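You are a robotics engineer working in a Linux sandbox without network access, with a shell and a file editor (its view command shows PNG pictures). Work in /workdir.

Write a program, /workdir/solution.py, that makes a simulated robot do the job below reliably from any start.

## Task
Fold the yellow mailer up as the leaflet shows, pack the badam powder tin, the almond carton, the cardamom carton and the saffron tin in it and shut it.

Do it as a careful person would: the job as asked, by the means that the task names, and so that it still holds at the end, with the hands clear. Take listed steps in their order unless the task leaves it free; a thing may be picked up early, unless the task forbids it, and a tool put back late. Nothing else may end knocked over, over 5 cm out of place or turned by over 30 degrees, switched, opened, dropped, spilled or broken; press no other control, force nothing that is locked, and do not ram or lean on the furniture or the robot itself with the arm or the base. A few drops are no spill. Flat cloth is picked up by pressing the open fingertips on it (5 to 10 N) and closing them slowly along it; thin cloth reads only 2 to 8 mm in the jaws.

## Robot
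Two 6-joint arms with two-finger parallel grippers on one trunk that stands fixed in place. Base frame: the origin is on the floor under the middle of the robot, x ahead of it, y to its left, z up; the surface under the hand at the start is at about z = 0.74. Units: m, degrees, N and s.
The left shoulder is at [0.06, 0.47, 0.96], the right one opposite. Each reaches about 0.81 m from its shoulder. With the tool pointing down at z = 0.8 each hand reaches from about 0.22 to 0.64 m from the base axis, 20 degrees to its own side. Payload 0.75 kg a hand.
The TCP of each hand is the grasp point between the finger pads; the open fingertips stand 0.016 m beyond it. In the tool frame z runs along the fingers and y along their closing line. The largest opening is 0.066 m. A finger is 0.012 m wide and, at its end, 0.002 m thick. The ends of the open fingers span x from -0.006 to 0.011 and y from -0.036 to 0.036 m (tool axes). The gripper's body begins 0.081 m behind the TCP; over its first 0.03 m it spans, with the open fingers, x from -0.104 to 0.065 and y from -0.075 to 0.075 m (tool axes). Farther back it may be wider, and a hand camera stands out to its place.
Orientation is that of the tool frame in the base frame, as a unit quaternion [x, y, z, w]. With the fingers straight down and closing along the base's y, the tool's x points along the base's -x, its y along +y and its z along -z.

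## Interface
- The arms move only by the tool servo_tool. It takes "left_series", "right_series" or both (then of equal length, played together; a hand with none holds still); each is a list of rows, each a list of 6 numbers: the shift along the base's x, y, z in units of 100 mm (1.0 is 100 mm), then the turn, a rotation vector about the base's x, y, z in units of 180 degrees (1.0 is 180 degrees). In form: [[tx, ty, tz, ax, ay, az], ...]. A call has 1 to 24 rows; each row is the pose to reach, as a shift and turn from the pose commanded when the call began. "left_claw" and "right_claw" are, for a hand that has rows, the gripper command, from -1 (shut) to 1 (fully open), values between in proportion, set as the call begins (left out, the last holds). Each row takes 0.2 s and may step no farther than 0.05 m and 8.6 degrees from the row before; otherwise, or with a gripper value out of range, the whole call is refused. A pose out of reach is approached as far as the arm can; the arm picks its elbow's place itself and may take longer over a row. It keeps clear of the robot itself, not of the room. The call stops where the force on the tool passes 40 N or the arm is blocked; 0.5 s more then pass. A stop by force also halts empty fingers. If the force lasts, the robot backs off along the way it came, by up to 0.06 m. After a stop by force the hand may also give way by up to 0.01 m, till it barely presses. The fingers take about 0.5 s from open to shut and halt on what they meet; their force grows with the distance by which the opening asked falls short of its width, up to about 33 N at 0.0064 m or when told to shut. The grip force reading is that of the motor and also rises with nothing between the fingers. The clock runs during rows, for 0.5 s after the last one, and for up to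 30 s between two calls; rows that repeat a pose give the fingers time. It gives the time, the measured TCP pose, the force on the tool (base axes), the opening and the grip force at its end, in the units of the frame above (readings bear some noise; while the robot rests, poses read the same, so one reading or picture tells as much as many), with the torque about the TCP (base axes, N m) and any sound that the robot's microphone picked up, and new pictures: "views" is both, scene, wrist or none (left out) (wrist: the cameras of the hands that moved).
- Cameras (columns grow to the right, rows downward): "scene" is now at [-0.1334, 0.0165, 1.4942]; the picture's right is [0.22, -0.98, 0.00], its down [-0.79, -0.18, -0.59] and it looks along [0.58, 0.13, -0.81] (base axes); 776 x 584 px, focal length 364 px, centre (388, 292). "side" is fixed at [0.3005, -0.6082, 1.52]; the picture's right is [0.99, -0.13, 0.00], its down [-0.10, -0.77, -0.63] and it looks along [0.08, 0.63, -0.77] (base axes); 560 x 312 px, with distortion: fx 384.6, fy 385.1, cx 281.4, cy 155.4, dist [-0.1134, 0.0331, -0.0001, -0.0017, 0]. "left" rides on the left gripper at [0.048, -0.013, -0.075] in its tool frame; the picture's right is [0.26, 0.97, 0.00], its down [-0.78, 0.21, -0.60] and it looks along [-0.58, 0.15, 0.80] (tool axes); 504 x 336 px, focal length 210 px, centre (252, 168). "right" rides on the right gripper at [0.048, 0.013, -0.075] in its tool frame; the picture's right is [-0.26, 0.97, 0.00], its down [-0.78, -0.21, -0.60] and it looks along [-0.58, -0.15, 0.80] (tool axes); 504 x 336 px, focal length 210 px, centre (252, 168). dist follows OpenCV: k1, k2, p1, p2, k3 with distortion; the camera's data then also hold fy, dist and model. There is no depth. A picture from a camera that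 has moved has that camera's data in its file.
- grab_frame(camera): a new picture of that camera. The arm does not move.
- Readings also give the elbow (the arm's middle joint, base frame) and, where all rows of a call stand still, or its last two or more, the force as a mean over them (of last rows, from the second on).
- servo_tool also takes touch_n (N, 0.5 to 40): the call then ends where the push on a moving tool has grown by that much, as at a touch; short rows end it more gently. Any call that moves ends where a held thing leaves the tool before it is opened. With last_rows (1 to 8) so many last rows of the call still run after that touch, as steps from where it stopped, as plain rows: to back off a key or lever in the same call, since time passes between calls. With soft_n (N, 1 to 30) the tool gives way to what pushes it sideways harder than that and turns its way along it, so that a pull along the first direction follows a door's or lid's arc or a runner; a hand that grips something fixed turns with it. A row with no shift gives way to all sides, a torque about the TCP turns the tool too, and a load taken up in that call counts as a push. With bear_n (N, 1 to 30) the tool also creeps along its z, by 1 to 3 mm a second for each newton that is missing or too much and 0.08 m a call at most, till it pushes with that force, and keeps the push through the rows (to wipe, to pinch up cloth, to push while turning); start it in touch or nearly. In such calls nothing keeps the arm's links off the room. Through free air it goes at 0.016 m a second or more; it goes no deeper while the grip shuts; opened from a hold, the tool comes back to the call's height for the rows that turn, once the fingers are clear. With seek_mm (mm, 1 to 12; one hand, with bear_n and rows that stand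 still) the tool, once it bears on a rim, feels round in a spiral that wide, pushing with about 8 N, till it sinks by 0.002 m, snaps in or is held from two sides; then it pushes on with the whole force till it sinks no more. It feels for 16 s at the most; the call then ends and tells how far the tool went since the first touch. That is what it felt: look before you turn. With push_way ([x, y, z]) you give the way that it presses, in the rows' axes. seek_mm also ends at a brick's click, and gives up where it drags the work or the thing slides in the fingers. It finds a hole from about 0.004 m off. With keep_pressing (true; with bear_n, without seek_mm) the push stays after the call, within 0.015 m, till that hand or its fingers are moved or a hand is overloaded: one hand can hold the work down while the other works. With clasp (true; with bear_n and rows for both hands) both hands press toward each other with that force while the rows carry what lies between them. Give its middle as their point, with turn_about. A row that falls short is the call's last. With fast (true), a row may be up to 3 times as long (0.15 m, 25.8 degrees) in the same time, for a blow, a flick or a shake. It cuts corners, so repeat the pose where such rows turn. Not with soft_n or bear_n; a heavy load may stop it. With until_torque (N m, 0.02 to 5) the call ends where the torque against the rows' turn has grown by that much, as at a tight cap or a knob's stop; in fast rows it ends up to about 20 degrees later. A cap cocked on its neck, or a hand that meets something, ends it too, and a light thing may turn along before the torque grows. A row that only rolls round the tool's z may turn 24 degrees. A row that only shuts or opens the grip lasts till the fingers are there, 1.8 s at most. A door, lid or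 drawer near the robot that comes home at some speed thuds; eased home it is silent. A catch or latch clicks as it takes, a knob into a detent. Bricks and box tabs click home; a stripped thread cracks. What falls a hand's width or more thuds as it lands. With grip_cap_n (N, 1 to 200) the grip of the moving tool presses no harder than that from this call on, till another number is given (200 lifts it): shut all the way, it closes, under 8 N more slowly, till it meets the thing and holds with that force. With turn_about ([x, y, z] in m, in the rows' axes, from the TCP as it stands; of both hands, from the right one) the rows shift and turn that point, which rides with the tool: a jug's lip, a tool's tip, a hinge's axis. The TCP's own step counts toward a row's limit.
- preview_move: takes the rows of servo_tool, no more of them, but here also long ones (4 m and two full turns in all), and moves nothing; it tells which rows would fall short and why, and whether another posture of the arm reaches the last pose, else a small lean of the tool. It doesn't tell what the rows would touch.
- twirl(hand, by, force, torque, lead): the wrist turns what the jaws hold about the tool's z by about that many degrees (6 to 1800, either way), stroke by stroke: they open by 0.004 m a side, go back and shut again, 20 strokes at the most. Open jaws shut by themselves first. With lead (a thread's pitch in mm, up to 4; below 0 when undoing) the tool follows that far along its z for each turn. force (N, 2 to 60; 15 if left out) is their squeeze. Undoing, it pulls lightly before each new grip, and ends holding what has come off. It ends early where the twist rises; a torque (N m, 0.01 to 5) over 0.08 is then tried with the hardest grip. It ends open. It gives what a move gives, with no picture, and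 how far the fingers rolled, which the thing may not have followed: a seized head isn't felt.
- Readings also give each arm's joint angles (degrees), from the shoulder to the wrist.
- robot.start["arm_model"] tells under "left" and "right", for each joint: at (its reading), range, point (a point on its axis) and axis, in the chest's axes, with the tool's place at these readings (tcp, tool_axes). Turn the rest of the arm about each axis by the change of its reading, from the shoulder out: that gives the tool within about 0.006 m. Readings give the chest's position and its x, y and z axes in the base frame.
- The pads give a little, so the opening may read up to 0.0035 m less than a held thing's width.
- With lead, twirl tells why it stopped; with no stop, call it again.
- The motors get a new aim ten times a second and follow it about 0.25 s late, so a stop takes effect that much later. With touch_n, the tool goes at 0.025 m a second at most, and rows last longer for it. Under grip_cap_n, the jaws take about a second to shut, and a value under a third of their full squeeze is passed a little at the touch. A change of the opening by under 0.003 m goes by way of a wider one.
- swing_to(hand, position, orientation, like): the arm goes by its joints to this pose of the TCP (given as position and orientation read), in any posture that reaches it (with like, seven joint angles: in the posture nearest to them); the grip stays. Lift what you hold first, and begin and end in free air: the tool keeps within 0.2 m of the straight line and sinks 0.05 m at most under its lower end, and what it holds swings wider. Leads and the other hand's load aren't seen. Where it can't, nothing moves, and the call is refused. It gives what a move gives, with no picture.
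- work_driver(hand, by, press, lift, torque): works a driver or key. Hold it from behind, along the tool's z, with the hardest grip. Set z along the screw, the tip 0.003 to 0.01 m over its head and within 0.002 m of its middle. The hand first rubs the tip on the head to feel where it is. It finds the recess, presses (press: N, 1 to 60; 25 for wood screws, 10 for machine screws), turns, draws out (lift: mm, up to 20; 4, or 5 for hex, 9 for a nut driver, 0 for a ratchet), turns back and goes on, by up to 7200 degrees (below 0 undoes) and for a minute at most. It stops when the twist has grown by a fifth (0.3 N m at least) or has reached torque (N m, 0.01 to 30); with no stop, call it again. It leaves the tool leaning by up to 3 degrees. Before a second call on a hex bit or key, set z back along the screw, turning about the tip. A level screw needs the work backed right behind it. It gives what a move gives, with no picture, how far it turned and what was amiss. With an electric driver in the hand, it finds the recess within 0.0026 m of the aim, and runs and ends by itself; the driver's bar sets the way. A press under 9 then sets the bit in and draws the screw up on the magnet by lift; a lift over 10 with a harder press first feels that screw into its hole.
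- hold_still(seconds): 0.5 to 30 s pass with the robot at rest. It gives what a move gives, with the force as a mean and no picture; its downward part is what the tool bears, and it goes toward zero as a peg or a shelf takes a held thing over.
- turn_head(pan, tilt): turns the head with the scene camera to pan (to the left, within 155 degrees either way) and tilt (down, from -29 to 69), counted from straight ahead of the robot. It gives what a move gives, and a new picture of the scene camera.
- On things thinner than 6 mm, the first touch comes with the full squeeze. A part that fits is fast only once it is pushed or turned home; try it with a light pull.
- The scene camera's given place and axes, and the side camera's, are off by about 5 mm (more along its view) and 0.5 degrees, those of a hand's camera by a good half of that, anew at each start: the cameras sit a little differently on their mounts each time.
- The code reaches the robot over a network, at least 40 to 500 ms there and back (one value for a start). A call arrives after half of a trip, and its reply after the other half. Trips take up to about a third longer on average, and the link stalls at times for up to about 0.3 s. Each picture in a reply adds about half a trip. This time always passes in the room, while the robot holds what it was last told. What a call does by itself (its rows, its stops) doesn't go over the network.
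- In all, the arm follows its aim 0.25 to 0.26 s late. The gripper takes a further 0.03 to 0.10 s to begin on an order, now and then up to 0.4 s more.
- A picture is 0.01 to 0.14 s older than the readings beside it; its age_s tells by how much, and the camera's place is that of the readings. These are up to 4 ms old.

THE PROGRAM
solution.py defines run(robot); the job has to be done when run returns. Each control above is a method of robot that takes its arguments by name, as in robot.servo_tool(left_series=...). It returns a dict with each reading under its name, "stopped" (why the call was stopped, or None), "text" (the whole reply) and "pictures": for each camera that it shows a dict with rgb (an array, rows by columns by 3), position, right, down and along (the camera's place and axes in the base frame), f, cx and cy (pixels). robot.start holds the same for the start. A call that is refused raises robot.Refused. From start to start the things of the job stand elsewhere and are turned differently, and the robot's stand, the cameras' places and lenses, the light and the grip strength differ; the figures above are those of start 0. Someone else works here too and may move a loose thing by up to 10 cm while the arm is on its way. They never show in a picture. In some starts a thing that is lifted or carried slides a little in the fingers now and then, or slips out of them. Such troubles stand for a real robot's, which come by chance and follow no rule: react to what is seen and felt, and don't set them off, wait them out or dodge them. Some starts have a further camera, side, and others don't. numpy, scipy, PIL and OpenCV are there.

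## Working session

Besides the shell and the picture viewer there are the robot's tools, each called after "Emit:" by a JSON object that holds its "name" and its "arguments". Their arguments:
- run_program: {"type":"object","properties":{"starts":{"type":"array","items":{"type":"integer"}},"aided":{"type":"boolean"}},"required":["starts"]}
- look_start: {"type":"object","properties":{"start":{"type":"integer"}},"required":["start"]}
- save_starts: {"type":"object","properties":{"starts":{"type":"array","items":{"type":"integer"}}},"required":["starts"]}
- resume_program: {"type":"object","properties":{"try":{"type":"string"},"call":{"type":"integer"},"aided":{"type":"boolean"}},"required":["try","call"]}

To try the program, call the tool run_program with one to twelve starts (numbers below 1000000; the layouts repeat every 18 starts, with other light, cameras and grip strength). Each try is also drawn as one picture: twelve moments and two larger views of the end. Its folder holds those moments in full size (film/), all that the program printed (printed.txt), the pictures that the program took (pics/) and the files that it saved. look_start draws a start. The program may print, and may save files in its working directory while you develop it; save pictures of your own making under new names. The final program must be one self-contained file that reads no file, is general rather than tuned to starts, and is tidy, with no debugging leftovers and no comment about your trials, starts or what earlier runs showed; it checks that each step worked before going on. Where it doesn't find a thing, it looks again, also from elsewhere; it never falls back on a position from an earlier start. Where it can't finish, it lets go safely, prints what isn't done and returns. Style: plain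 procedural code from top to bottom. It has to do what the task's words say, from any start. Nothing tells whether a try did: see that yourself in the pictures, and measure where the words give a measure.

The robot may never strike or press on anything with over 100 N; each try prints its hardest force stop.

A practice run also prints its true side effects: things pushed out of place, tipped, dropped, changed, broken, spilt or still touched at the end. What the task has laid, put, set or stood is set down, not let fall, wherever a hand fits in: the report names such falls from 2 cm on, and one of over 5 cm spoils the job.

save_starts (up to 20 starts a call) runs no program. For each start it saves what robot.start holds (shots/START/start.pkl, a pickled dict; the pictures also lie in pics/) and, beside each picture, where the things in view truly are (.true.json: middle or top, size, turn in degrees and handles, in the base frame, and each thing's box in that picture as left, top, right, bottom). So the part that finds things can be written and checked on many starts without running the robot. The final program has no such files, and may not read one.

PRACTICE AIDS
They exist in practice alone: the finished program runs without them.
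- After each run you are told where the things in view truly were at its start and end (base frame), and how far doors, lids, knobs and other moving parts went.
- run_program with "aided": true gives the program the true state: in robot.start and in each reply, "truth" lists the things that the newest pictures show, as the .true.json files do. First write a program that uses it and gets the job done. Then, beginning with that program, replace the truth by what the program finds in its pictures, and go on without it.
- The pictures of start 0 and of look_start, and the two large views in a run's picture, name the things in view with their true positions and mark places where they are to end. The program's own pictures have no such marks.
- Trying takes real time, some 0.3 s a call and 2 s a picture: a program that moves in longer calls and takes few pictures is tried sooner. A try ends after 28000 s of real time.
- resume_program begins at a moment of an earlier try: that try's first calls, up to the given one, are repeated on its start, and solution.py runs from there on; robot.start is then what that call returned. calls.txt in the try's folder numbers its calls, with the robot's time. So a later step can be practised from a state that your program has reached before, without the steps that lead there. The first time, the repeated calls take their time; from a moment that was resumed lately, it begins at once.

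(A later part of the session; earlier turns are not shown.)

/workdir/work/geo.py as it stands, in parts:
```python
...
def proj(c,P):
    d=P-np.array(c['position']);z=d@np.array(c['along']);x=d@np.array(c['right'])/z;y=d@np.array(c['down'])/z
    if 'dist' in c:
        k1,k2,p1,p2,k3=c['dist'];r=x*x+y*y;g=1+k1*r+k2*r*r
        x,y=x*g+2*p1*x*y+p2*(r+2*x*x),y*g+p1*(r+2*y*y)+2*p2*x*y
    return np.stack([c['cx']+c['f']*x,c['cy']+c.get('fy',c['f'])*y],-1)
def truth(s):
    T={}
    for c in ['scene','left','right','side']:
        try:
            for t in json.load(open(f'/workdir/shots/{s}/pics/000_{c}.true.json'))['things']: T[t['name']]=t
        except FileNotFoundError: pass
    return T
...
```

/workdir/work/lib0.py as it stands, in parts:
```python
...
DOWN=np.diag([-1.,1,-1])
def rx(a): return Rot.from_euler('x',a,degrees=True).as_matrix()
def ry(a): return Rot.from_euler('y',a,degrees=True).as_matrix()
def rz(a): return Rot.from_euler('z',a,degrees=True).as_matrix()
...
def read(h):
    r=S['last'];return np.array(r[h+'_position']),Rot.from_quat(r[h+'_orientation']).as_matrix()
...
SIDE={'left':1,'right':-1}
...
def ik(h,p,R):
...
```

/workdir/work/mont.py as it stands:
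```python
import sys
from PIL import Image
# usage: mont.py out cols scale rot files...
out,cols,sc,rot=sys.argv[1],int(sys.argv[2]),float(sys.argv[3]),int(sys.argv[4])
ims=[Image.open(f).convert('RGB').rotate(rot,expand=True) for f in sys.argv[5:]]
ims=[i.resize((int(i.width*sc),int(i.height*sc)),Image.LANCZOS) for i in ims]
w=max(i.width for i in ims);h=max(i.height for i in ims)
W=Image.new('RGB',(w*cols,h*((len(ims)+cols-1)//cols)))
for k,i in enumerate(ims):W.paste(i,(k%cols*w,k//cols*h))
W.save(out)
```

View /workdir/work/a.png

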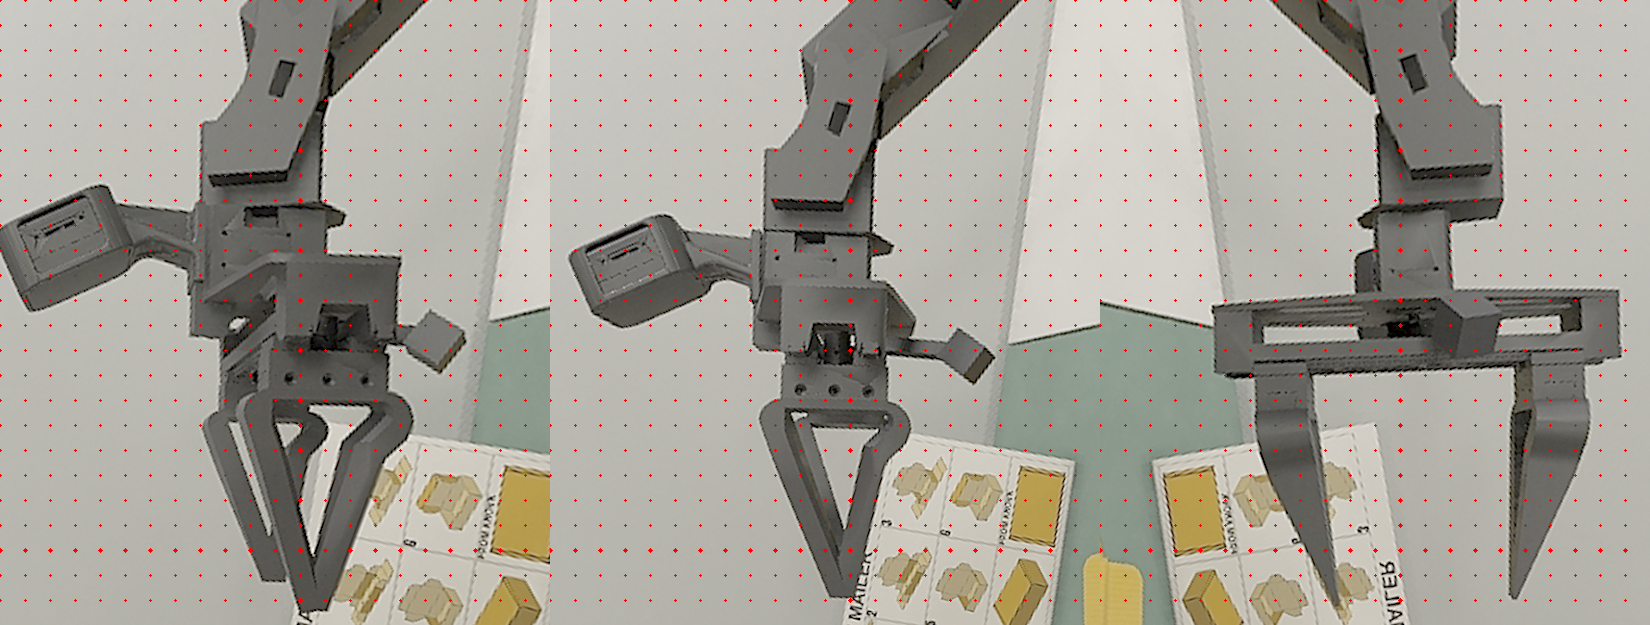

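```bash
cd /workdir
cat >> work/lib0.py <<'E'
def fk(h,q,full=False):
    s=SIDE[h];p0=np.array([.06,.47*s,.96])
    R0=rz(-s*q[0]);R1=R0@ry(q[1]);p1=p0+R1@[.0596,0,.3]
    R2=R1@ry(q[3]-90);p2=p1+R2@[.3,0,0];R3=R2@rx(-s*q[4]);R4=R3@ry(q[5]);R=R4@rx(-s*q[6])@ry(90)
    p=p2+.1998*R[:,2]
    if not full: return p,R
    return p,R,np.array([p0,p0,p0,p1,p2,p2,p2]),np.array([[0,0,-s],R0[:,1],[0,0,0],R1[:,1],-s*R2[:,0],R3[:,1],-s*R4[:,0]])
E
cat > work/fit1.py <<'E'
from lib0 import *
from scipy.optimize import least_squares
log=pickle.load(open('/workdir/runs/006_start6/log.pkl','rb'))
J=[0,1,3,4,5,6]
for h in SIDE:
    Q=np.array([r[h+'_joint angles'] for c,r in log])
    G=[]
    for q in Q:
        p,R,P,A=fk(h,q,1);g=np.array([0,0,-1.])
        vec=[(P[3]-P[1])/.3,(P[4]-P[3])/.3,R[:,2],R[:,0]]
        G.append([[A[j]@np.cross(v,g) for v in vec] for j in range(7)])
    G=np.array(G)
    def res(x,pr=False):
        Qc=np.array([ik(h,c[h][0]+x[:3]/1000,Rot.from_rotvec(np.radians(x[3:])).as_matrix()@c[h][1]) for c,r in log])
        E=Q-Qc;D=np.diff(Q,axis=0,prepend=Q[:1]);out=[]
        for j in J:
            m=abs(D[:,j])>.6;s=np.sign(D[:,j])
            cols={0:[],1:[0,1,2],3:[1,2],4:[2,3],5:[2,3],6:[3]}[j]
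            X=np.c_[G[:,j][:,cols],s]
            if j in(1,3): X=np.c_[X,G[:,j][:,cols]*s[:,None]]
            if j in (4,5):X=np.c_[X,abs(G[:,j,2])*s]
            k=np.linalg.lstsq(X[m],E[m,j],rcond=None)[0];r=E[:,j]-X@k;out.append(r[m]*[1,1,1,1,.5,.5,.2][j])
            if pr: print(j,k,'res',r[m].std().round(3),'E0',E[0,j].round(2))
        if pr:
            for i in range(20,32): print(i,D[i,J].round(1),E[i,J].round(2))
        return np.concatenate(out)
    x=least_squares(res,np.zeros(6)).x;print(h,x,np.degrees(Rot.from_matrix(DOWN@log[0][0][h][1].T).as_rotvec()));res(x,True)
E
python3 work/fit1.py
```

```text
left [ 0.1524 -1.0659  7.6423 -0.9773 -0.037  -0.527 ] [-0.4584 -0.3438  0.    ]
0 [-0.1276] res 0.26 E0 0.15
1 [ 1.4103  0.1944  0.1417  0.3165 -0.8878 -1.0326 -0.4158] res 0.169 E0 0.4
3 [ 0.747   0.0087 -0.4117  0.0223 -0.0168] res 0.278 E0 0.79
4 [ 0.5831  0.8486 -0.0966  0.017 ] res 0.404 E0 -0.42
5 [-0.0329  0.2956 -0.2272  0.2448] res 0.524 E0 -0.19
6 [-0.6875 -0.0116] res 0.554 E0 0.52
20 [-0.3  0.8  0.   0.7 -0.2 -1.6] [ 0.38 -0.55  1.15 -1.23 -0.84  1.35]
21 [ 0.9  1.  -0.7 -1.9  0.   2. ] [ 0.18 -0.58  1.46 -0.97 -0.98  1.03]
22 [ 1.2  0.4 -1.8 -4.6  0.4  4. ] [ 0.1  -0.32  1.11 -0.97 -0.83  0.68]
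23 [ -8.5   4.2  -2.2  19.5   1.1 -29.1] [ 0.47 -0.51  1.34 -0.92 -1.19  1.04]
24 [  5.3   0.1   2.   -3.  -12.8  14. ] [ 0.22  0.01  0.67 -1.49 -0.74  1.47]
25 [-5.   2.2 -6.6  6.   9.1 -7.6] [ 0.62 -0.5   1.63 -0.67 -1.6   0.51]
26 [-0.1  0.  -0.3  0.7  1.  -1.8] [ 0.43 -0.34  1.23 -1.18 -1.02  1.2 ]
27 [-3.   0.1 -0.3 12.2 -0.2 -7.8] [ 0.47 -0.55  1.28 -0.57 -1.29  0.44]
28 [ 0.2  0.1  0.   1.8 -0.5 -0.3] [ 0.15 -0.34  0.53 -1.42 -0.88  0.91]
29 [ 0.1  0.   0.7  2.7 -1.1 -0.5] [ 0.33  0.09  0.31 -1.06 -1.05  0.47]
30 [-0.1  0.   0.1 -1.2  0.1  1.5] [ 0.39 -0.03  0.69 -0.37 -1.3   0.29]
31 [-6.5  0.6  0.5  9.9 10.5 -7. ] [ 0.52 -0.63  0.52 -0.42 -1.63  0.19]
right [-1.2957 -0.3488 10.6805  0.7437 -0.7748 -0.5188] [ 0.4584 -0.4584 -0.1146]
0 [-0.1262] res 0.295 E0 -0.08
1 [ 0.1521  1.6517  0.6552 -0.4323 -0.6133 -0.1766 -0.2702] res 0.278 E0 1.09
3 [ 0.3683 -0.1532 -0.5888  0.0658  0.237 ] res 0.274 E0 0.59
4 [-0.6709  0.9013 -0.3782  0.4485] res 0.762 E0 0.17
5 [-0.4737  0.6188 -0.2018  0.0413] res 0.338 E0 -0.56
6 [ 0.2252 -0.1156] res 1.045 E0 -0.69
20 [-0.4  0.   0.1 -1.2 -0.6  0. ] [ 0.47  1.21 -0.25 -0.72  0.26  0.4 ]
21 [  1.2  14.8 -10.8  -1.6   1.2  15.3] [ 0.33  0.87  0.4  -1.13 -0.06  0.48]
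22 [-0.2  0.  -0.3  0.9  0.5 -0.5] [ 0.53  1.45  0.3  -1.19  0.11  0.67]
23 [-0.3  0.  -0.2  1.1  0.3 -0.5] [ 0.47  1.61  0.6  -1.16 -0.34  0.64]
24 [-0.6  0.  -0.1  1.6  0.4 -1.5] [ 0.48  1.72  0.33 -1.15 -0.14  0.59]
25 [ 0.3  0.  -0.2 -0.1  0.2  0.6] [ 0.22  0.9   0.54 -1.29  0.11  0.5 ]
26 [ 0.  -3.   4.5 -6.2 -2.3 16.1] [ 0.46  2.84 -0.58 -1.18  0.37  0.79]
27 [ -0.1   0.   -9.9   7.8   9.5 -14.3] [ 0.58  0.93  0.48 -1.08 -0.07  0.6 ]
28 [ 0.   0.8 -1.3  0.3  0.9  0.4] [ 0.26  0.93  0.32 -0.8  -0.04  0.12]
29 [ 0.1  0.   0.  -0.7 -0.5  1.9] [ 0.17  1.13 -0.16 -0.62  0.34 -0.07]
30 [-0.5  0.7 -0.1  0.7  0.1 -2.4] [ 0.33  0.83  0.23 -0.81 -0.2   0.43]
31 [0.6 0.  0.8 0.1 0.1 1.5] [ 0.27  1.89 -0.38 -0.87  0.35  0.44]
```

```bash
cd /workdir; cat > work/t.py <<'E'
from lib0 import *
log=pickle.load(open('/workdir/runs/006_start6/log.pkl','rb'))
for i in list(range(0,8))+list(range(8,121,5)):
    c,r=log[i];o=[]
    for h in SIDE:
        p=np.array(r[h+'_position']);R=Rot.from_quat(r[h+'_orientation']).as_matrix()
        o+=list((p-c[h][0])*1000)+list(np.degrees(Rot.from_matrix(R@c[h][1].T).as_rotvec()))
    print(i,' '.join('%5.1f'%v for v in o))
E
python3 work/t.py
```

```text
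0   0.0   0.0   0.0   0.0   0.0   0.0   0.0   0.0   0.0   0.0   0.0   0.0
1  -1.2   0.2  -2.5   0.4   1.2  -0.1  -2.5  -1.2  -2.2  -0.4   0.2   0.4
2  -0.9   1.0  -3.3   0.4   1.1   0.2  -3.7  -3.7  -2.4  -0.6  -0.2   0.2
3  -1.8   0.2   5.9  -0.5  -0.2  -0.4  -2.9  -0.8  -1.1  -0.1   0.3  -0.1
4   0.0   1.1  -2.1   0.2   0.9  -0.1  -5.9  -3.8  -5.4  -0.5   1.0  -0.3
5  -2.2   0.9  -2.7   0.3   0.9  -0.2  -3.3  -3.2   2.6   0.2  -0.4  -0.2
6  -2.2   3.6  -4.1   0.4   1.1   0.0  -0.2  -0.3   3.7   0.2  -0.2  -0.2
7  -2.9   2.6  -3.8   0.4   1.1  -0.4  -1.3  -1.4  -0.9  -0.4   0.7  -0.2
8  -2.3   1.3  -2.8  -0.2   1.4  -0.3  -0.7   0.2   7.0  -0.0  -1.0  -0.3
13  -0.9   2.2   4.3  -0.6   0.3   0.1  -2.5  -2.1  -0.9  -0.7   0.1  -0.4
18  -3.0  -1.1  -8.5   0.2   1.5  -0.3  -1.7  -1.5  -0.8  -1.2  -0.3  -0.2
23  -3.9   0.7   3.2  -0.4  -0.1   0.1  -4.2  -3.2  -2.6  -1.1  -0.4  -0.0
28  -0.6   1.7   5.8   0.0  -0.4   0.0  -2.5  -2.3   2.6  -0.7  -0.6  -0.1
33   1.0   1.1   0.5  -0.5   0.5   0.3  -2.2   1.2   6.7  -0.3  -0.5  -0.7
38   0.8   0.2  -2.7   0.2   1.0  -0.1  -1.8  -0.4   3.7  -0.1  -0.5  -0.8
43  -0.6  -0.5  -3.0  -0.0   1.1  -0.4  -4.0  -1.0   0.9  -0.3   0.1  -1.1
48   0.1   2.6   5.8  -0.6   0.6   0.0  -2.2  -0.6  -8.9  -0.6   1.0  -1.1
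53  -1.4   2.6   3.7  -0.6   0.8   0.0  -3.3  -5.9  -9.7  -1.7   0.4  -0.5
58  -3.3   3.3   3.1  -0.7   0.8  -0.4  -3.8  -2.4   1.8   0.1  -0.2  -0.2
63  -2.5   1.1  -8.7   0.2   1.6  -0.3  -2.8  -0.2  -3.3  -0.3   0.1  -0.7
68   0.7  -0.4  -8.7   0.3   1.3  -0.8  -4.8  -1.2  -1.9  -0.2   0.3  -0.2
73  -1.0   1.9   5.9  -0.7   0.1  -0.8   0.1   0.2   0.3   0.8   0.8   0.1
78  -0.5   0.1  -8.5   0.2   1.6  -0.1  -4.8  -0.7   3.3   0.8   0.2   0.3
83  -4.4   3.5   3.6  -0.6   0.9  -0.1   1.7  -1.3  -2.8  -0.1   0.6  -0.5
88  -5.5   2.6  -9.5  -0.1   2.0  -0.2  -3.1   1.2  -8.9   0.4   1.7  -0.4
93  -4.2   3.6 -11.8   0.3   2.5  -0.7  -4.3   0.0   3.2   0.7   0.1  -0.6
98  -4.7   2.7   3.0  -0.6   0.5  -0.5   0.6   0.8  -8.6   0.3   1.2  -0.2
103  -3.3   2.7  -3.0  -0.6   1.1  -0.5   0.8  -1.2   5.7   0.9  -0.4   0.0
108   0.1   1.6   7.2  -0.8   0.1  -0.5  -3.7  -0.7   1.5   0.6   0.0   0.2
113  -1.1   0.8  -7.1  -0.1   1.8  -0.5  -0.6  -0.2   6.0   0.6  -0.7  -0.1
118  -2.0   3.3 -16.4   0.3   2.7  -0.4  -0.8  -1.0  -3.2   0.6   1.1   0.0
```

```bash
cd /workdir; python3 - <<'E'
s=open('work/fit1.py').read()
s=s.replace("J=[0,1,3,4,5,6]","""J=[0,1,3,4,5,6]
import sys
ND=int(sys.argv[1])
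new=[log[0]]
for i in range(1,len(log)):
    c={}
    for h in SIDE:
        d=np.round((log[i][0][h][0]-log[i-1][0][h][0])*10,ND)/10;w=np.round(Rot.from_matrix(log[i][0][h][1]@log[i-1][0][h][1].T).as_rotvec()/np.pi,ND)*np.pi
        c[h]=(new[-1][0][h][0]+d,Rot.from_rotvec(w).as_matrix()@new[-1][0][h][1])
    new.append((c,log[i][1]))
log=new""").replace("Rot.from_rotvec(np.radians(x[3:])).as_matrix()@c[h][1]","c[h][1]@Rot.from_rotvec(np.radians(x[3:])).as_matrix()").replace("range(20,32)","range(0)")
open('work/fit1.py','w').write(s)
E
python3 work/fit1.py 3; python3 work/fit1.py 8
```

```text
left [-0.018  -0.6005  9.1285  1.3321 -0.2351  0.1314] [-0.4584 -0.3438  0.    ]
0 [-0.1311] res 0.192 E0 0.16
1 [ 1.1082  0.592   0.0934 -0.1198 -0.739  -0.5998 -0.3435] res 0.135 E0 0.8
3 [ 0.6927  0.0378 -0.2311 -0.1958 -0.0224] res 0.237 E0 0.48
4 [ 0.162   0.3578 -0.0235 -0.2934] res 0.447 E0 -0.43
5 [ 0.3106  0.2352 -0.1603 -0.1854] res 0.36 E0 0.13
6 [ 0.3876 -0.0221] res 0.541 E0 0.14
right [ 0.7409  0.4058  6.9681 -0.7864 -0.6285  0.4423] [ 0.4584 -0.4584 -0.1146]
0 [-0.0915] res 0.147 E0 0.14
1 [ 1.2781  0.4731 -0.0436 -0.3724 -0.4044 -0.3969 -0.2331] res 0.135 E0 0.64
3 [ 0.4463  0.3035 -0.4831  0.0102  0.0636] res 0.23 E0 0.49
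4 [ 0.4842  0.0582 -0.0735 -0.1498] res 0.363 E0 0.03
5 [ 0.3268 -0.2006 -0.2086  0.1848] res 0.244 E0 -0.07
6 [-0.3653 -0.1941] res 0.409 E0 -0.38
left [-0.4339  0.5568  9.7815  1.0111 -0.568   0.167 ] [-0.4584 -0.3438  0.    ]
0 [-0.1248] res 0.144 E0 -0.01
1 [ 0.9665  0.9814  0.1388 -0.59   -0.6322 -0.1406 -0.2438] res 0.13 E0 0.96
3 [ 0.3083  0.0516 -0.4142  0.0729 -0.1267] res 0.203 E0 0.36
4 [ 0.6245 -0.2435 -0.0838 -0.0843] res 0.307 E0 0.02
5 [ 0.2194 -0.0448 -0.1824  0.0198] res 0.216 E0 -0.03
6 [-0.0792 -0.1132] res 0.337 E0 0.05
right [ 0.6768  0.3707  8.5427 -1.0166 -0.9043 -0.0352] [ 0.4584 -0.4584 -0.1146]
0 [-0.098] res 0.127 E0 0.11
1 [ 0.9847  0.8418  0.0694 -0.3515 -0.4806 -0.3869 -0.2093] res 0.14 E0 0.91
3 [ 0.5012  0.152  -0.2074 -0.3045 -0.0213] res 0.227 E0 0.42
4 [ 0.5475 -0.1457 -0.0975 -0.0696] res 0.272 E0 0.09
5 [ 0.3399 -0.0229 -0.2208  0.1212] res 0.204 E0 0.08
6 [-0.0364 -0.1748] res 0.355 E0 0.06
```

```bash
cd /workdir; python3 - <<'E'
s=open('work/fit1.py').read()
s=s.replace("if pr: print(j,k,","if pr and h=='right': print(' '.join('%.1f'%v for v in r[m][:60]))\n            if 0: print(j,k,")
open('work/t.py','w').write(s)
E
python3 work/t.py 8; python3 - <<'E'
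import pickle
log=pickle.load(open('/workdir/runs/006_start6/log.pkl','rb'))
print([l[1]['chest position'] for l in log[:8]])
print(set(k for l in log for k in l[1]))
E
```

```text
left [-0.4339  0.5568  9.7815  1.0111 -0.568   0.167 ] [-0.4584 -0.3438  0.    ]
right [ 0.6768  0.3707  8.5427 -1.0166 -0.9043 -0.0352] [ 0.4584 -0.4584 -0.1146]
0.0 0.0 -0.2 0.1 -0.1 -0.0 0.1 0.2 -0.1 0.4 0.2 -0.0 0.2 0.1 0.1 0.1 0.2 -0.1 0.0 -0.1 0.1 0.0 0.0 0.1 0.0 0.0 -0.1 -0.4 0.0 -0.1 -0.1 0.1 -0.1 0.2 0.0 0.1 0.0 0.0 0.0 0.0 0.1 0.1 0.0 0.2 0.1 0.0 -0.0 -0.0 0.1 0.1 0.2 -0.2 -0.1 -0.1 0.1 -0.2 -0.1 -0.1 -0.1 -0.2
-0.1 0.1 -0.0 0.1 -0.1 0.1 -0.2 -0.1 -0.3 -0.2 0.0 0.1 0.1 -0.0 -0.0 0.2 0.2 -0.3 -0.0 0.0 -0.0 0.0 -0.0 -0.1 -0.0 -0.2 -0.0 -0.1 -0.2 -0.0 0.0 -0.2 0.2 0.1 0.1 0.1 -0.0 0.1 0.3 0.1 -0.1 -0.1 0.1 0.0 0.1 -0.1 -0.2 0.1 0.1 -0.1 0.0 0.1 -0.1 0.3 -0.3 0.1 0.2
0.5 0.4 0.1 0.0 -0.1 0.1 0.1 0.2 0.4 0.2 0.1 -0.2 -0.1 -0.1 -0.3 0.0 0.0 -0.2 0.9 0.2 -0.1 0.0 -0.1 0.1 0.1 -0.2 0.6 0.1 0.0 0.0 0.0 0.1 -0.2 0.2 -0.3 -0.2 0.4 -0.5 0.2 0.1 -0.1 -0.0 -0.2 -0.0 -0.0 0.0 0.0 -0.3 0.1 -0.1 -0.3 -0.2 -0.2 -0.1 0.2 -0.1 0.1 -0.3 -0.2 -0.1
-0.1 -0.2 0.1 0.1 -0.2 -0.5 -0.0 0.3 0.2 0.3 -0.1 0.4 -0.4 0.1 0.1 -0.1 -0.3 -0.1 -0.1 -0.0 -0.1 -0.1 0.2 0.2 -0.3 -0.4 -0.4 -0.2 0.6 -0.5 0.6 -0.4 0.8 -0.4 -0.3 -0.4 -0.0 0.1 0.2 -0.0 -0.4 0.7 -0.3 0.1 0.4 0.4 -0.1 0.2 -0.2 0.0 0.1 0.2 0.2 0.0 -0.1 -0.2 0.1 0.0 -0.1 -0.1
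-0.2 -0.1 0.3 -0.0 0.2 0.3 -0.1 -0.0 0.1 -0.2 -0.2 -0.1 0.4 -0.1 -0.2 0.5 0.1 -0.2 0.0 0.0 -0.0 0.2 -0.3 0.2 0.0 0.2 -0.1 0.2 0.1 -0.1 -0.1 0.0 0.2 -0.7 -0.1 -0.1 -0.1 -0.1 -0.1 0.0 0.1 0.0 -0.0 0.2 0.2 0.2 -0.1 0.3 -0.0 -0.4 -0.2 -0.5 0.0 -0.0 -0.2 -0.1 -0.3 0.2 -0.0 0.0
-0.1 0.1 -0.4 -0.0 -0.2 -0.3 0.3 -0.2 1.1 -0.3 -0.2 -0.2 0.3 -0.6 0.7 0.4 -0.1 -0.2 0.3 -0.0 0.3 0.3 0.1 -0.2 -0.0 0.3 -0.2 0.5 0.5 0.1 -0.6 0.3 -0.7 0.2 -1.1 0.7 0.5 -0.1 -0.1 -0.0 -0.0 0.6 -0.9 0.1 0.1 -0.5 -0.5 -0.1 -0.3 0.3 0.2 -0.2 -0.3 -0.1 -0.1 -0.1 -0.0 -0.2 -0.1 -0.0
[[0.0001, 0.0, 0.9601], [0.0001, 0.0, 0.9601], [0.0001, 0.0, 0.9601], [0.0001, 0.0, 0.9601], [0.0001, 0.0, 0.9601], [0.0001, 0.0, 0.9601], [0.0001, 0.0, 0.9601], [0.0001, 0.0, 0.9601]]
{'right_mean force', 'clock', 'right_position', 'stopped', 'head pan, tilt', 'left_gripper_width', 'text', 'left_position', 'truth', 'right_gripper_force', 'left_elbow', 'left_moment', 'left_gripper_force', 'chest position', 'right_moment', 'chest axes', 'left_orientation', 'arm_model', 'left_mean force', 'right_wrist_force', 'right_orientation', 'right_gripper_width', "right joints allow a turn about the tool's z of", 'left_joint angles', 'right_joint angles', 'left_wrist_force', 'right_elbow', "left joints allow a turn about the tool's z of"}
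```

```bash
cd /workdir; cat > work/fit2.py <<'E'
from lib0 import *
from scipy.optimize import least_squares
log=pickle.load(open('/workdir/runs/006_start6/log.pkl','rb'))[1:]
J=[0,1,3,4,5,6]
for h in SIDE:
    Q=np.array([ik(h,r[h+'_position'],Rot.from_quat(r[h+'_orientation']).as_matrix()) for c,r in log])*.3+.7*np.array([r[h+'_joint angles'] for c,r in log])
    G=[];T=[]
    for q,(c,r) in zip(Q,log):
        p,R,P,A=fk(h,q,1);g=np.array([0,0,-1.])
        vec=[(P[3]-P[1])/.3,(P[4]-P[3])/.3,R[:,2],R[:,0]]
        G.append([[A[j]@np.cross(v,g) for v in vec] for j in range(7)])
        T.append([A[j]@(np.cross(p-P[j],r[h+'_wrist_force'])+r[h+'_moment']) for j in range(7)])
    G=np.array(G);T=np.array(T)
    def res(x,pr=False):
        Qc=np.array([ik(h,c[h][0]+x[:3]/1000,c[h][1]@Rot.from_rotvec(np.radians(x[3:])).as_matrix()) for c,r in log])
        E=Q-Qc;D=np.diff(Q,axis=0,prepend=Q[:1]);out=[]
        for j in J:
            cols={0:[],1:[0,1,2],3:[1,2],4:[2,3],5:[2,3],6:[3]}[j]
            X=np.c_[G[:,j][:,cols],T[:,j]]
            k=np.linalg.lstsq(X,E[:,j],rcond=None)[0];r=E[:,j]-X@k;out.append(r*[1,1,1,1,.5,.5,.2][j])
            m=abs(D[:,j])>.6;s=np.sign(D[:,j])
            if pr: print(j,k,'kp',57.3/k[-1],'res',r.std().round(3),'fric',(T[m,j]*s[m]).mean().round(2),(T[m,j]*s[m]).std().round(2),'mean',T[m,j].mean().round(2))
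        return np.concatenate(out)
    x=least_squares(res,np.zeros(6)).x;print(h,x);res(x,True)
E
python3 work/fit2.py
```

```text
left [ 0.9046  0.3258  9.226   0.9353 -0.6306  0.0974]
0 [0.0497] kp 1153.5238954469285 res 0.166 fric -0.27 0.9 mean -0.08
1 [0.6781 0.5406 0.1568 0.4057] kp 141.24042637318 res 0.654 fric -0.87 1.29 mean 0.77
3 [ 0.5608 -0.0286  0.1374] kp 417.11367105083394 res 0.212 fric -2.79 0.88 mean -0.06
4 [ 0.7101 -0.4044 -0.1527] kp -375.2750428302313 res 0.331 fric 0.12 0.33 mean -0.01
5 [ 0.1835 -0.1168 -0.0722] kp -794.0448594167517 res 0.249 fric 0.59 1.4 mean -0.1
6 [ 0.0012 -0.7778] kp -73.66889914278482 res 0.371 fric 0.02 0.05 mean -0.01
right [ 0.7327  0.7612  8.0776 -1.0344 -0.8261  0.0635]
0 [0.0376] kp 1525.4686603387488 res 0.156 fric -0.49 0.87 mean -0.06
1 [-0.3199  1.0134  0.1134  0.2003] kp 286.11404770339584 res 0.695 fric -0.51 1.35 mean 0.59
3 [0.5093 0.0818 0.1304] kp 439.33305087526065 res 0.241 fric -3.43 1.11 mean 0.37
4 [ 0.6123  0.0577 -0.0684] kp -837.2300940250892 res 0.313 fric 0.12 0.41 mean 0.01
5 [ 0.5045  0.0259 -0.0281] kp -2042.1694484786924 res 0.288 fric 0.78 1.63 mean 0.0
6 [-0.016  -0.7051] kp -81.26392190140359 res 0.391 fric 0.0 0.06 mean -0.0
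```

```bash
cd /workdir; cat > work/lib1.py <<'E'
import numpy as np, cv2, pickle, json, time
from scipy.spatial.transform import Rotation as Rot
np.set_printoptions(precision=1,suppress=True,linewidth=200)
S={}
DOWN=np.diag([-1.,1,-1]);SIDE={'left':1,'right':-1};TIP=.016
def rx(a):
    c,s=np.cos(np.radians(a)),np.sin(np.radians(a));return np.array([[1,0,0],[0,c,-s],[0,s,c]])
def ry(a):
    c,s=np.cos(np.radians(a)),np.sin(np.radians(a));return np.array([[c,0,s],[0,1,0],[-s,0,c]])
def rz(a):
    c,s=np.cos(np.radians(a)),np.sin(np.radians(a));return np.array([[c,-s,0],[s,c,0],[0,0,1]])
UP=np.hypot(.0596,.3);UA=np.arctan2(.0596,.3)
def ik(h,p,R,near=None):
    s=SIDE[h];w=np.array(p)-.1998*R[:,2]-[.06,.47*s,.96]
    az=np.arctan2(w[1],w[0]);r=np.hypot(w[0],w[1]);d=np.hypot(r,w[2])
    if d>UP+.299: return None
    a=np.arccos((UP**2+d*d-.09)/(2*UP*d));b=np.arccos((.09+d*d-UP**2)/(.6*d));e=np.arctan2(w[2],r)
    q2=np.pi/2-(e+a)-UA;pitch=b-e
    M=(rz(np.degrees(az))@ry(np.degrees(pitch))).T@R@ry(90).T
    x1,y,x2=Rot.from_matrix(M).as_euler('XYX')
    q=np.degrees([-s*az,q2,0,np.pi/2+pitch-q2,-s*x1,y,-s*x2])
    if near is not None and abs(q[4]-near[4])>90:
        q[4]-=180*np.sign(q[4]);q[6]-=180*np.sign(q[6]);q[5]*=-1
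    return q
def fk(h,q,full=False):
    s=SIDE[h];p0=np.array([.06,.47*s,.96])
    R0=rz(-s*q[0]);R1=R0@ry(q[1]);p1=p0+R1@[.0596,0,.3]
    R2=R1@ry(q[3]-90);p2=p1+R2@[.3,0,0];R3=R2@rx(-s*q[4]);R4=R3@ry(q[5]);R=R4@rx(-s*q[6])@ry(90)
    p=p2+.1998*R[:,2]
    if not full: return p,R
    return p,R,np.array([p0,p0,p0,p1,p2,p2,p2]),np.array([[0,0,-s],R0[:,1],[0,0,0],R1[:,1],-s*R2[:,0],R3[:,1],-s*R4[:,0]])
def sagfric(h,q):
    p,R,P,A=fk(h,q,1)
    G=A@np.cross([(P[3]-P[1])/.3,(P[4]-P[3])/.3,R[:,2]],[0,0,-1.]).T
    sag=(G*[[0,0,0],[.98,.9,.1],[0,0,0],[0,.42,.1],[0,0,.5],[0,0,.3],[0,0,0]]).sum(1)
    return sag,np.array([.11,.47+G[1]@[.55,.27,.22],0,.43,.1,.18,.14])
def init(robot,cmd=None):
    S['robot']=robot;S['last']=robot.start;S['log']=[];S['n']=0;S['truth']={};note(robot.start)
    S['cmd']={};S['want']={};S['q']={};S['play']={}
    for h in SIDE:
        p,R=read(h);q=ik(h,p,R,robot.start[h+'_joint angles'])
        S['cmd'][h]=fk(h,q-[0,.93,0,.4,0,0,0]);S['want'][h]=(p+TIP*R[:,2],R);S['q'][h]=q;S['play'][h]=np.zeros(7)
    if cmd: S.update(cmd)
def note(r):
    for t in r.get('truth') or []: S['truth'][t['name'].replace('yellow mailer ','')]=dict(t,clock=r.get('clock'))
def read(h):
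    r=S['last'];return np.array(r[h+'_position']),Rot.from_quat(r[h+'_orientation']).as_matrix()
def tip(h):
    p,R=read(h);return p+TIP*R[:,2]
def aim(az=0,tilt=0,roll=0): return rz(az)@ry(-tilt)@DOWN@rz(roll)
def move(step=0.03,turn=6,hold=0,views=None,**kw):
    T={h:kw.pop(h) for h in SIDE if h in kw}
    T={h:[S['want'][h]]+[(np.array(p,float),R) for p,R in (w if isinstance(w,list) else [w])] for h,w in T.items()}
    rows={h:[] for h in T}
    for i in range(1,max(map(len,T.values()))):
        seg={h:(w[min(i-1,len(w)-1)],w[min(i,len(w)-1)]) for h,w in T.items()}
        D={h:(b[0]-a[0],Rot.from_matrix(b[1]@a[1].T).as_rotvec()) for h,(a,b) in seg.items()}
        n=int(np.ceil(max(max(np.linalg.norm(d)/step,np.degrees(np.linalg.norm(w))/turn,.5) for d,w in D.values())))
        for h,(d,w) in D.items():
            for k in range(1,n+1):
                R=Rot.from_rotvec(w*k/n).as_matrix()@seg[h][0][1];p=seg[h][0][0]+d*k/n
                q=ik(h,p-TIP*R[:,2],R,S['q'][h])
                if q is None: raise RuntimeError(f'unreachable {h} {p*1000} {R[:,2]}')
                S['play'][h]=np.clip(S['play'][h]+(q-S['q'][h])/.15,-1,1);S['q'][h]=q
                sag,f=sagfric(h,q);rows[h].append(fk(h,q-sag+.9*f*S['play'][h]))
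    for h in T: S['want'][h]=T[h][-1];rows[h]+=rows[h][-1:]*hold
    n=len(rows[h]);m=int(np.ceil(n/np.ceil(n/24)))
    for j in range(0,n,m):
        a=dict(kw)
        for h in T:
            p0,R0=S['cmd'][h];part=rows[h][j:j+m]
            a[h+'_series']=[np.r_[(p-p0)*10,Rot.from_matrix(R@R0.T).as_rotvec()/np.pi].tolist() for p,R in part];S['cmd'][h]=part[-1]
        if views and j+m>=n:a['views']=views
        r=S['last']=S['robot'].servo_tool(**a);S['n']+=1;note(r)
        if r['stopped']: print('STOPPED',r['stopped'])
        for k in r:
            if 'reach' in k or 'sound' in k or 'clear' in k: print(S['n'],k,r[k])
        S['log'].append(dict(state=pickle.loads(pickle.dumps({k:S[k] for k in('cmd','want','q','play','n')})),r={k:v for k,v in r.items() if k!='arm_model'}))
    return r
def save(): pickle.dump(S['log'],open('log.pkl','wb'))
def frame():
    t=S['truth']['yellow mailer'];S['c']=np.array([*t['centre'][:2],.74]);S['yaw']=(t['yaw']+180)%180-90
def B(u,v,w,az=0,tilt=0,roll=0): return S['c']+rz(S['yaw'])@np.array([u,v,w])/1000,aim(az+S['yaw'],tilt,roll)
def inbox(p): return (p-S['c'])@rz(S['yaw'])*1000
def show(h,tag=''):
    r=S['last'];print(S['n'],tag,h[0],'want',inbox(S['want'][h][0]),'read',inbox(tip(h)),'F',r[h+'_wrist_force'],'w',r[h+'_gripper_width'])
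def angles():
    T=S['truth'];t=T['yellow mailer']
    print('   box',t['centre'],t['yaw'],t['tilt'],' '.join(''.join(w[0] for w in n.split())+':%.0f'%t['now']+('?' if t['clock']!=S['last']['clock'] else '') for n,t in T.items() if abs(t.get('now',0))>.9))
E
cat work/lib1.py > solution.py; cat >> solution.py <<'E'
def run(robot):
    init(robot);frame()
    move(left=B(0,30,100,-70,20),right=B(0,-265,100,90,40,90),left_claw=-1,right_claw=-1,views='scene');show('left');show('right')
    for z in (30,10,5,0,-5,-10,-15):
        move(left=B(0,30,z,-70,20),right=B(0,-265,max(z,-8),90,40,90),step=.01);show('left');show('right')
    for v in (-245,-235,-225,-215,-205):
        move(right=B(0,v,-6,90,40,90),step=.004,views='both');show('right');angles()
    save()
E
```

```text
(no output)
```

Emit:
{"name": "run_program", "arguments": {"starts": [1], "aided": true}}

```text
start 1: the program ran to its end; ended at 17 s after 13 calls; force stops 3, the hardest at 42 N; side effects: gift box right inner is still touched; picture: runs/007_start1/film.png
truly, at the start (base frame, m): yellow mailer middle [0.33, -0.029, 0.741], turned -90.0 degrees; badam powder tin middle [0.447, 0.238, 0.753], turned -17.0 degrees; yellow mailer inside top [0.334, -0.029, 0.743], turned -90.0 degrees; almond carton middle [0.295, 0.334, 0.75], turned -36.0 degrees; cardamom carton middle [0.445, -0.321, 0.749], turned 63.0 degrees; saffron tin middle [0.508, -0.227, 0.748], turned -90.0 degrees; yellow mailer left inner wall middle [0.331, 0.18, 0.741], turned to 0.0 degrees (shut 90.0, open 0.0); yellow mailer left wall top middle [0.331, 0.146, 0.741], turned to 0.0 degrees (shut 90.0, open 0.0); yellow mailer left outer wall middle [0.331, 0.111, 0.741], turned to 0.0 degrees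 (shut 90.0, open 0.0); yellow mailer left back ear middle [0.428, 0.105, 0.741], turned to 0.0 degrees (shut 90.0, open 0.0); yellow mailer right outer wall middle [0.33, -0.169, 0.741], turned to 0.0 degrees (shut 90.0, open 0.0); yellow mailer right wall top middle [0.33, -0.204, 0.741], turned to 0.0 degrees (shut 90.0, open 0.0); yellow mailer left front ear middle [0.234, 0.106, 0.741], turned to -0.0 degrees (shut 90.0, open 0.0); yellow mailer right front ear middle [0.233, -0.164, 0.741], turned to -0.0 degrees (shut 90.0, open 0.0); yellow mailer left lid wing middle [0.527, 0.091, 0.741], turned to 0.0 degrees (shut 90.0, open 0.0); yellow mailer right inner wall middle [0.33, -0.238, 0.741], turned to 0.0 degrees (shut 90.0, open 0.0)
truly, at the end (base frame, m): yellow mailer middle [0.335, -0.03, 0.741], turned -91.0 degrees; badam powder tin middle [0.447, 0.238, 0.753], turned -17.0 degrees; yellow mailer inside top [0.339, -0.03, 0.743], turned -91.0 degrees; almond carton middle [0.295, 0.334, 0.75], turned -36.0 degrees; cardamom carton middle [0.445, -0.321, 0.749], turned 63.0 degrees; saffron tin middle [0.508, -0.227, 0.748], turned -90.0 degrees; yellow mailer right inner wall middle [0.331, -0.239, 0.742], turned to -0.0 degrees (shut 90.0, open 0.0); yellow mailer right wall top middle [0.331, -0.204, 0.742], turned to -0.0 degrees (shut 90.0, open 0.0); yellow mailer back wall middle [0.433, -0.031, 0.741], turned to -0.0 degrees (shut 90.0, open 0.0); yellow mailer left outer wall middle [0.337, 0.11, 0.742], turned to 0.0 degrees (shut 90.0, open 0.0); yellow mailer front wall middle [0.237, -0.028, 0.742], turned to 0.0 degrees (shut 90.0, open 0.0); yellow mailer right outer wall middle [0.332, -0.17, 0.742], turned to 0.0 degrees (shut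 90.0, open 0.0); yellow mailer left back ear middle [0.434, 0.104, 0.742], turned to 0.0 degrees (shut 90.0, open 0.0); yellow mailer left wall top middle [0.338, 0.145, 0.742], turned to -0.0 degrees (shut 90.0, open 0.0); yellow mailer left front ear middle [0.24, 0.107, 0.742], turned to 0.0 degrees (shut 90.0, open 0.0); yellow mailer right front ear middle [0.235, -0.163, 0.742], turned to 0.0 degrees (shut 90.0, open 0.0)
truly, parts that move: yellow mailer left inner wall turns from 90 (shut) to 0 (open) degrees: 0 at the start, 0 to 0 on the way, -0 at the end; yellow mailer left wall top turns from 90 (shut) to 0 (open) degrees: 0 at the start, 0 to 0 on the way, -0 at the end; yellow mailer left outer wall turns from 90 (shut) to 0 (open) degrees: 0 at the start, 0 to 0 on the way, 0 at the end; yellow mailer left back ear turns from 90 (shut) to 0 (open) degrees: 0 at the start, 0 to 0 on the way, 0 at the end; yellow mailer right outer wall turns from 90 (shut) to 0 (open) degrees: 0 at the start, 0 to 0 on the way, 0 at the end; yellow mailer right wall top turns from 90 (shut) to 0 (open) degrees: 0 at the start, 0 to 0 on the way, -0 at the end; yellow mailer left front ear turns from 90 (shut) to 0 (open) degrees: -0 at the start, -0 to -0 on the way, 0 at the end; yellow mailer right front ear turns from 90 (shut) to 0 (open) degrees: -0 at the start, -0 to -0 on the way, 0 at the end
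1  l want [  0.  30. 100.] read [  0.9  31.  102.5] F [-6.7, 10.7, 1.7] w 0.0002
1  r want [   0. -265.  100.] read [   0.3 -264.1  100.5] F [2.3, 2.0, 3.9] w 0.0
2  l want [ 0. 30. 30.] read [-0.  29.5 30.9] F [1.1, -1.5, 4.8] w 0.0002
2  r want [   0. -265.   30.] read [  -1.9 -267.    29.4] F [-7.7, -1.9, 6.2] w 0.0
3  l want [ 0. 30. 10.] read [-0.4 29.7 11.4] F [0.8, -0.7, 4.5] w 0.0002
3  r want [   0. -265.   10.] read [  -0.7 -266.2    9.3] F [-6.1, -2.6, 5.4] w 0.0
4  l want [ 0. 30.  5.] read [-1.  30.8  5.3] F [-1.2, 3.6, 5.0] w 0.0002
4  r want [   0. -265.    5.] read [  -0.7 -266.4    6.1] F [-13.0, -7.0, 22.2] w 0.0
STOPPED stopped in row 1 (right hand): the force on the tool passed its limit at 40 N (the readings are from after the stop); the commanded pose is now the measured one
5  l want [ 0. 30.  0.] read [ 0.2 28.9  4.3] F [0.7, -0.6, 2.1] w 0.0002
5  r want [   0. -265.    0.] read [  -0.6 -266.3    6.2] F [3.2, -1.0, 4.1] w 0.0
6  l want [ 0. 30. -5.] read [ 0.5 27.9  4.8] F [-4.3, 6.4, 3.7] w 0.0002
6  r want [   0. -265.   -5.] read [  -0.4 -266.1    6.4] F [-8.3, -8.8, 22.2] w 0.0
7  l want [  0.  30. -10.] read [ 1.9 26.2  4.2] F [-6.5, 10.8, 7.5] w 0.0002
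7  r want [   0. -265.   -8.] read [  -0.2 -266.2    6.4] F [-9.6, -11.0, 27.9] w 0.0
8  l want [  0.  30. -15.] read [ 3.8 23.4  4.3] F [-5.2, 9.2, 8.0] w 0.0002
8  r want [   0. -265.   -8.] read [  -0.2 -266.2    6.4] F [-9.8, -9.8, 27.0] w 0.0
STOPPED stopped in row 5 (right hand): the force on the tool passed its limit at 42 N (the readings are from after the stop); the commanded pose is now the measured one
9  r want [   0. -245.   -6.] read [   1.7 -262.9    6.4] F [1.9, 0.8, 1.3] w 0.0
   box [0.334, -0.035, 0.741] -90.0 0 
10  r want [   0. -235.   -6.] read [  -0.6 -256.2    6.5] F [-6.8, -8.6, 11.8] w 0.0
   box [0.334, -0.035, 0.741] -90.0 0 
STOPPED stopped in row 3 (right hand): the force on the tool passed its limit at 40 N (the readings are from after the stop); the commanded pose is now the measured one
11  r want [   0. -225.   -6.] read [   1.  -252.7    6.2] F [2.3, 1.4, 2.9] w 0.0
   box [0.334, -0.035, 0.741] -90.0 0 
12  r want [   0. -215.   -6.] read [  -1.  -244.6    6.4] F [-6.6, -3.0, 2.6] w 0.0
   box [0.334, -0.035, 0.741] -90.0 0 
13  r want [   0. -205.   -6.] read [  -1.4 -235.7    6.2] F [-6.0, -4.0, 1.9] w 0.0
   box [0.335, -0.03, 0.741] -91.0 0
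```

```bash
cd /workdir; cat > work/fit3.py <<'E'
from lib1 import *
np.set_printoptions(precision=3)
from scipy.optimize import least_squares
log=pickle.load(open('/workdir/runs/006_start6/log.pkl','rb'))[1:]
J=[0,1,3,4,5,6]
X0={'left':np.array([-0.4339,0.5568,9.7815,1.0111,-0.568,0.167]),'right':np.array([0.6768,0.3707,8.5427,-1.0166,-0.9043,-0.0352])}
for h in SIDE:
    x=X0[h]
    Q=np.array([ik(h,r[h+'_position'],Rot.from_quat(r[h+'_orientation']).as_matrix()) for c,r in log])*.3+.7*np.array([r[h+'_joint angles'] for c,r in log])
    Qc=np.array([ik(h,c[h][0]+x[:3]/1000,c[h][1]@Rot.from_rotvec(np.radians(x[3:])).as_matrix()) for c,r in log])
    E=np.radians(Q-Qc-[sagfric(h,q)[0] for q in Q])[:,J]
    W=np.array([r[h+'_mean force'][:3]+r[h+'_moment'] for c,r in log])
    Js=[]
    for q in Q:
        p,R,P,A=fk(h,q,1);Js.append(np.c_[np.cross(A,p-P),A][J])
    Js=np.array(Js)
    def pred(x):
        s=np.r_[1,1,1,[x[6]]*3];A=Js*s
        return np.linalg.solve(A.transpose(0,2,1)@A+x[7]**2*np.eye(6),A.transpose(0,2,1)@(E*x[:6]+x[8:14])[...,None])[...,0]*s
    f=least_squares(lambda x:((pred(x)-W)*[1,1,1,20,20,20]).ravel(),np.r_[100,265,227,78,37,10,.1,.03,np.zeros(6)],x_scale='jac')
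    print(f.x,(pred(f.x)-W).std(0),W.std(0))
    T=(Js@W[...,None])[...,0]
    print(np.corrcoef(T.T,E.T)[:6,6:].round(2))
E
python3 work/fit3.py;  D=$(ls -d runs/* | tail -1); python3 work/mont.py work/a.png 3 1 180 $(ls $D/pics/*right.png | sed -n '2p;5p;6p')
```

```text
[141.272 163.935 480.907 138.425 265.653 104.252  -0.051   0.17   -0.106   0.457   0.961  -0.237  -0.157  -0.081] [3.711 2.168 2.031 0.099 0.151 0.13 ] [8.106 4.351 3.679 0.119 0.173 0.141]
[[ 0.23 -0.64  0.63  0.14 -0.32 -0.06]
 [ 0.    0.67  0.31 -0.   -0.15  0.09]
 [ 0.02 -0.51  0.86  0.14 -0.42 -0.03]
 [ 0.04  0.33 -0.78 -0.12  0.21  0.01]
 [ 0.02 -0.79  0.74  0.15 -0.36 -0.07]
 [-0.13  0.13  0.37  0.33 -0.1  -0.13]]
[111.788 157.772 550.665 128.72  366.798 103.792  -0.07    0.188  -0.11    0.784  -0.142  -0.136  -0.186  -0.078] [4.45  2.731 2.008 0.132 0.14  0.138] [9.114 4.435 4.044 0.177 0.225 0.15 ]
[[ 0.22 -0.5   0.52 -0.02 -0.17 -0.1 ]
 [ 0.01  0.4   0.59 -0.01 -0.44 -0.07]
 [ 0.06 -0.5   0.88  0.05 -0.3  -0.13]
 [ 0.08  0.37 -0.5  -0.08  0.02  0.22]
 [ 0.1  -0.73  0.75 -0.01 -0.19 -0.09]
 [-0.12  0.11  0.04  0.33 -0.03 -0.09]]
```

View /workdir/work/a.png

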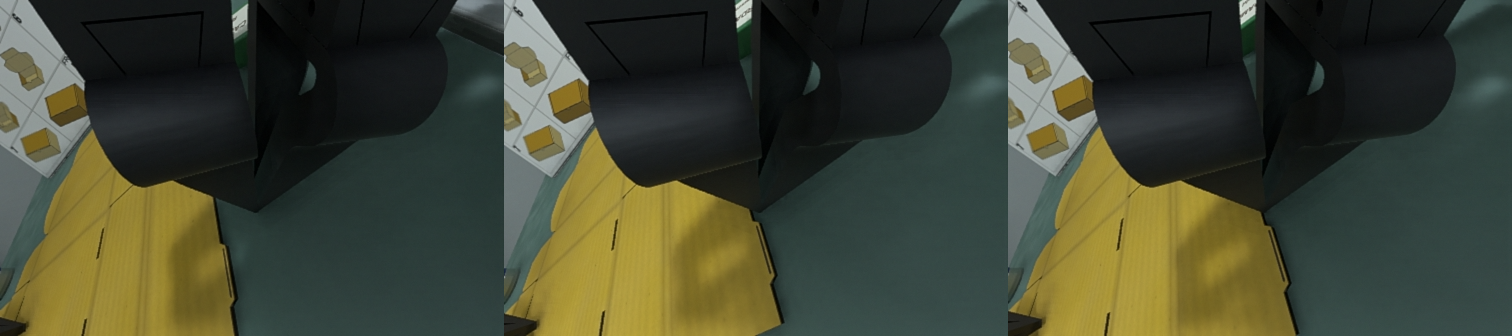

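```bash
cd /workdir; python3 - <<'E'
s=open('work/lib1.py').read()
s=s.replace("""        if r['stopped']: print('STOPPED',r['stopped'])
""","""        if r['stopped']:
            print(S['n'],'STOPPED',r['stopped'][:95])
            for h in T:
                S['cmd'][h]=read(h);S['q'][h]=ik(h,*read(h),S['q'][h]);S['want'][h]=(tip(h),read(h)[1])
""").replace("""if k!='arm_model'}))
""","""if k!='arm_model'}))
        if r['stopped']: break
""")
s+='''
def resync(h):
    q=ik(h,*read(h),S['q'][h]);sag,f=sagfric(h,q);old=S['cmd'][h][0]
    S['cmd'][h]=(fk(h,q-sag+.9*f*S['play'][h])[0],S['cmd'][h][1]);d=S['cmd'][h][0]-old
    S['want'][h]=(S['want'][h][0]+d,S['want'][h][1]);p,R=S['want'][h];S['q'][h]=ik(h,p-TIP*R[:,2],R,q)
    return d*1000
def bear(h,n,**k):
    r=move(**{h:S['want'][h]},bear_n=n,hold=2,**k)
    print([l for l in r['text'].split('\\n') if not l.startswith(('left_','right_','chest','head','clock')) and 'joints allow' not in l])
def lift(h,d=.03):
    p,R=S['want'][h];move(**{h:(p+[0,0,d],R)},step=.015);print('resync',resync(h))
def restore(robot,run,n):
    L=pickle.load(open(f'/workdir/runs/{run}/log.pkl','rb'));init(robot,[l for l in L if l['state']['n']==n][0]['state'])
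    for l in L:
        if l['state']['n']<=n: note(l['r']);S['log'].append(dict(state=l['state'],r={k:v for k,v in l['r'].items() if k!='pictures'}))
'''
open('work/lib1.py','w').write(s)
E
cat work/lib1.py > solution.py; cat >> solution.py <<'E'
def run(robot):
    init(robot);frame()
    A=(90,55,90)
    move(left=[B(0,30,100,-60,10),B(0,30,10,-60,10)],right=[B(0,-275,100,*A),B(0,-275,50,*A)],left_claw=-1,right_claw=1);show('left');show('right')
    bear('left',12,keep_pressing=True);show('left')
    for z in range(40,20,-2):
        move(right=B(0,-275,z,*A),step=.01);show('right')
        if inbox(tip('right'))[2]>z+1.5:break
    for v in (-240,-225,-220,-215,-210,-200,-190):
        move(right=B(0,v,z+1,*A),step=.004,views='wrist');show('right');angles()
    show('left')
    move(right=B(0,-180,z+30,*A),step=.004,views='both');show('right');angles()
    lift('left')
    save()
E
```

```text
(no output)
```

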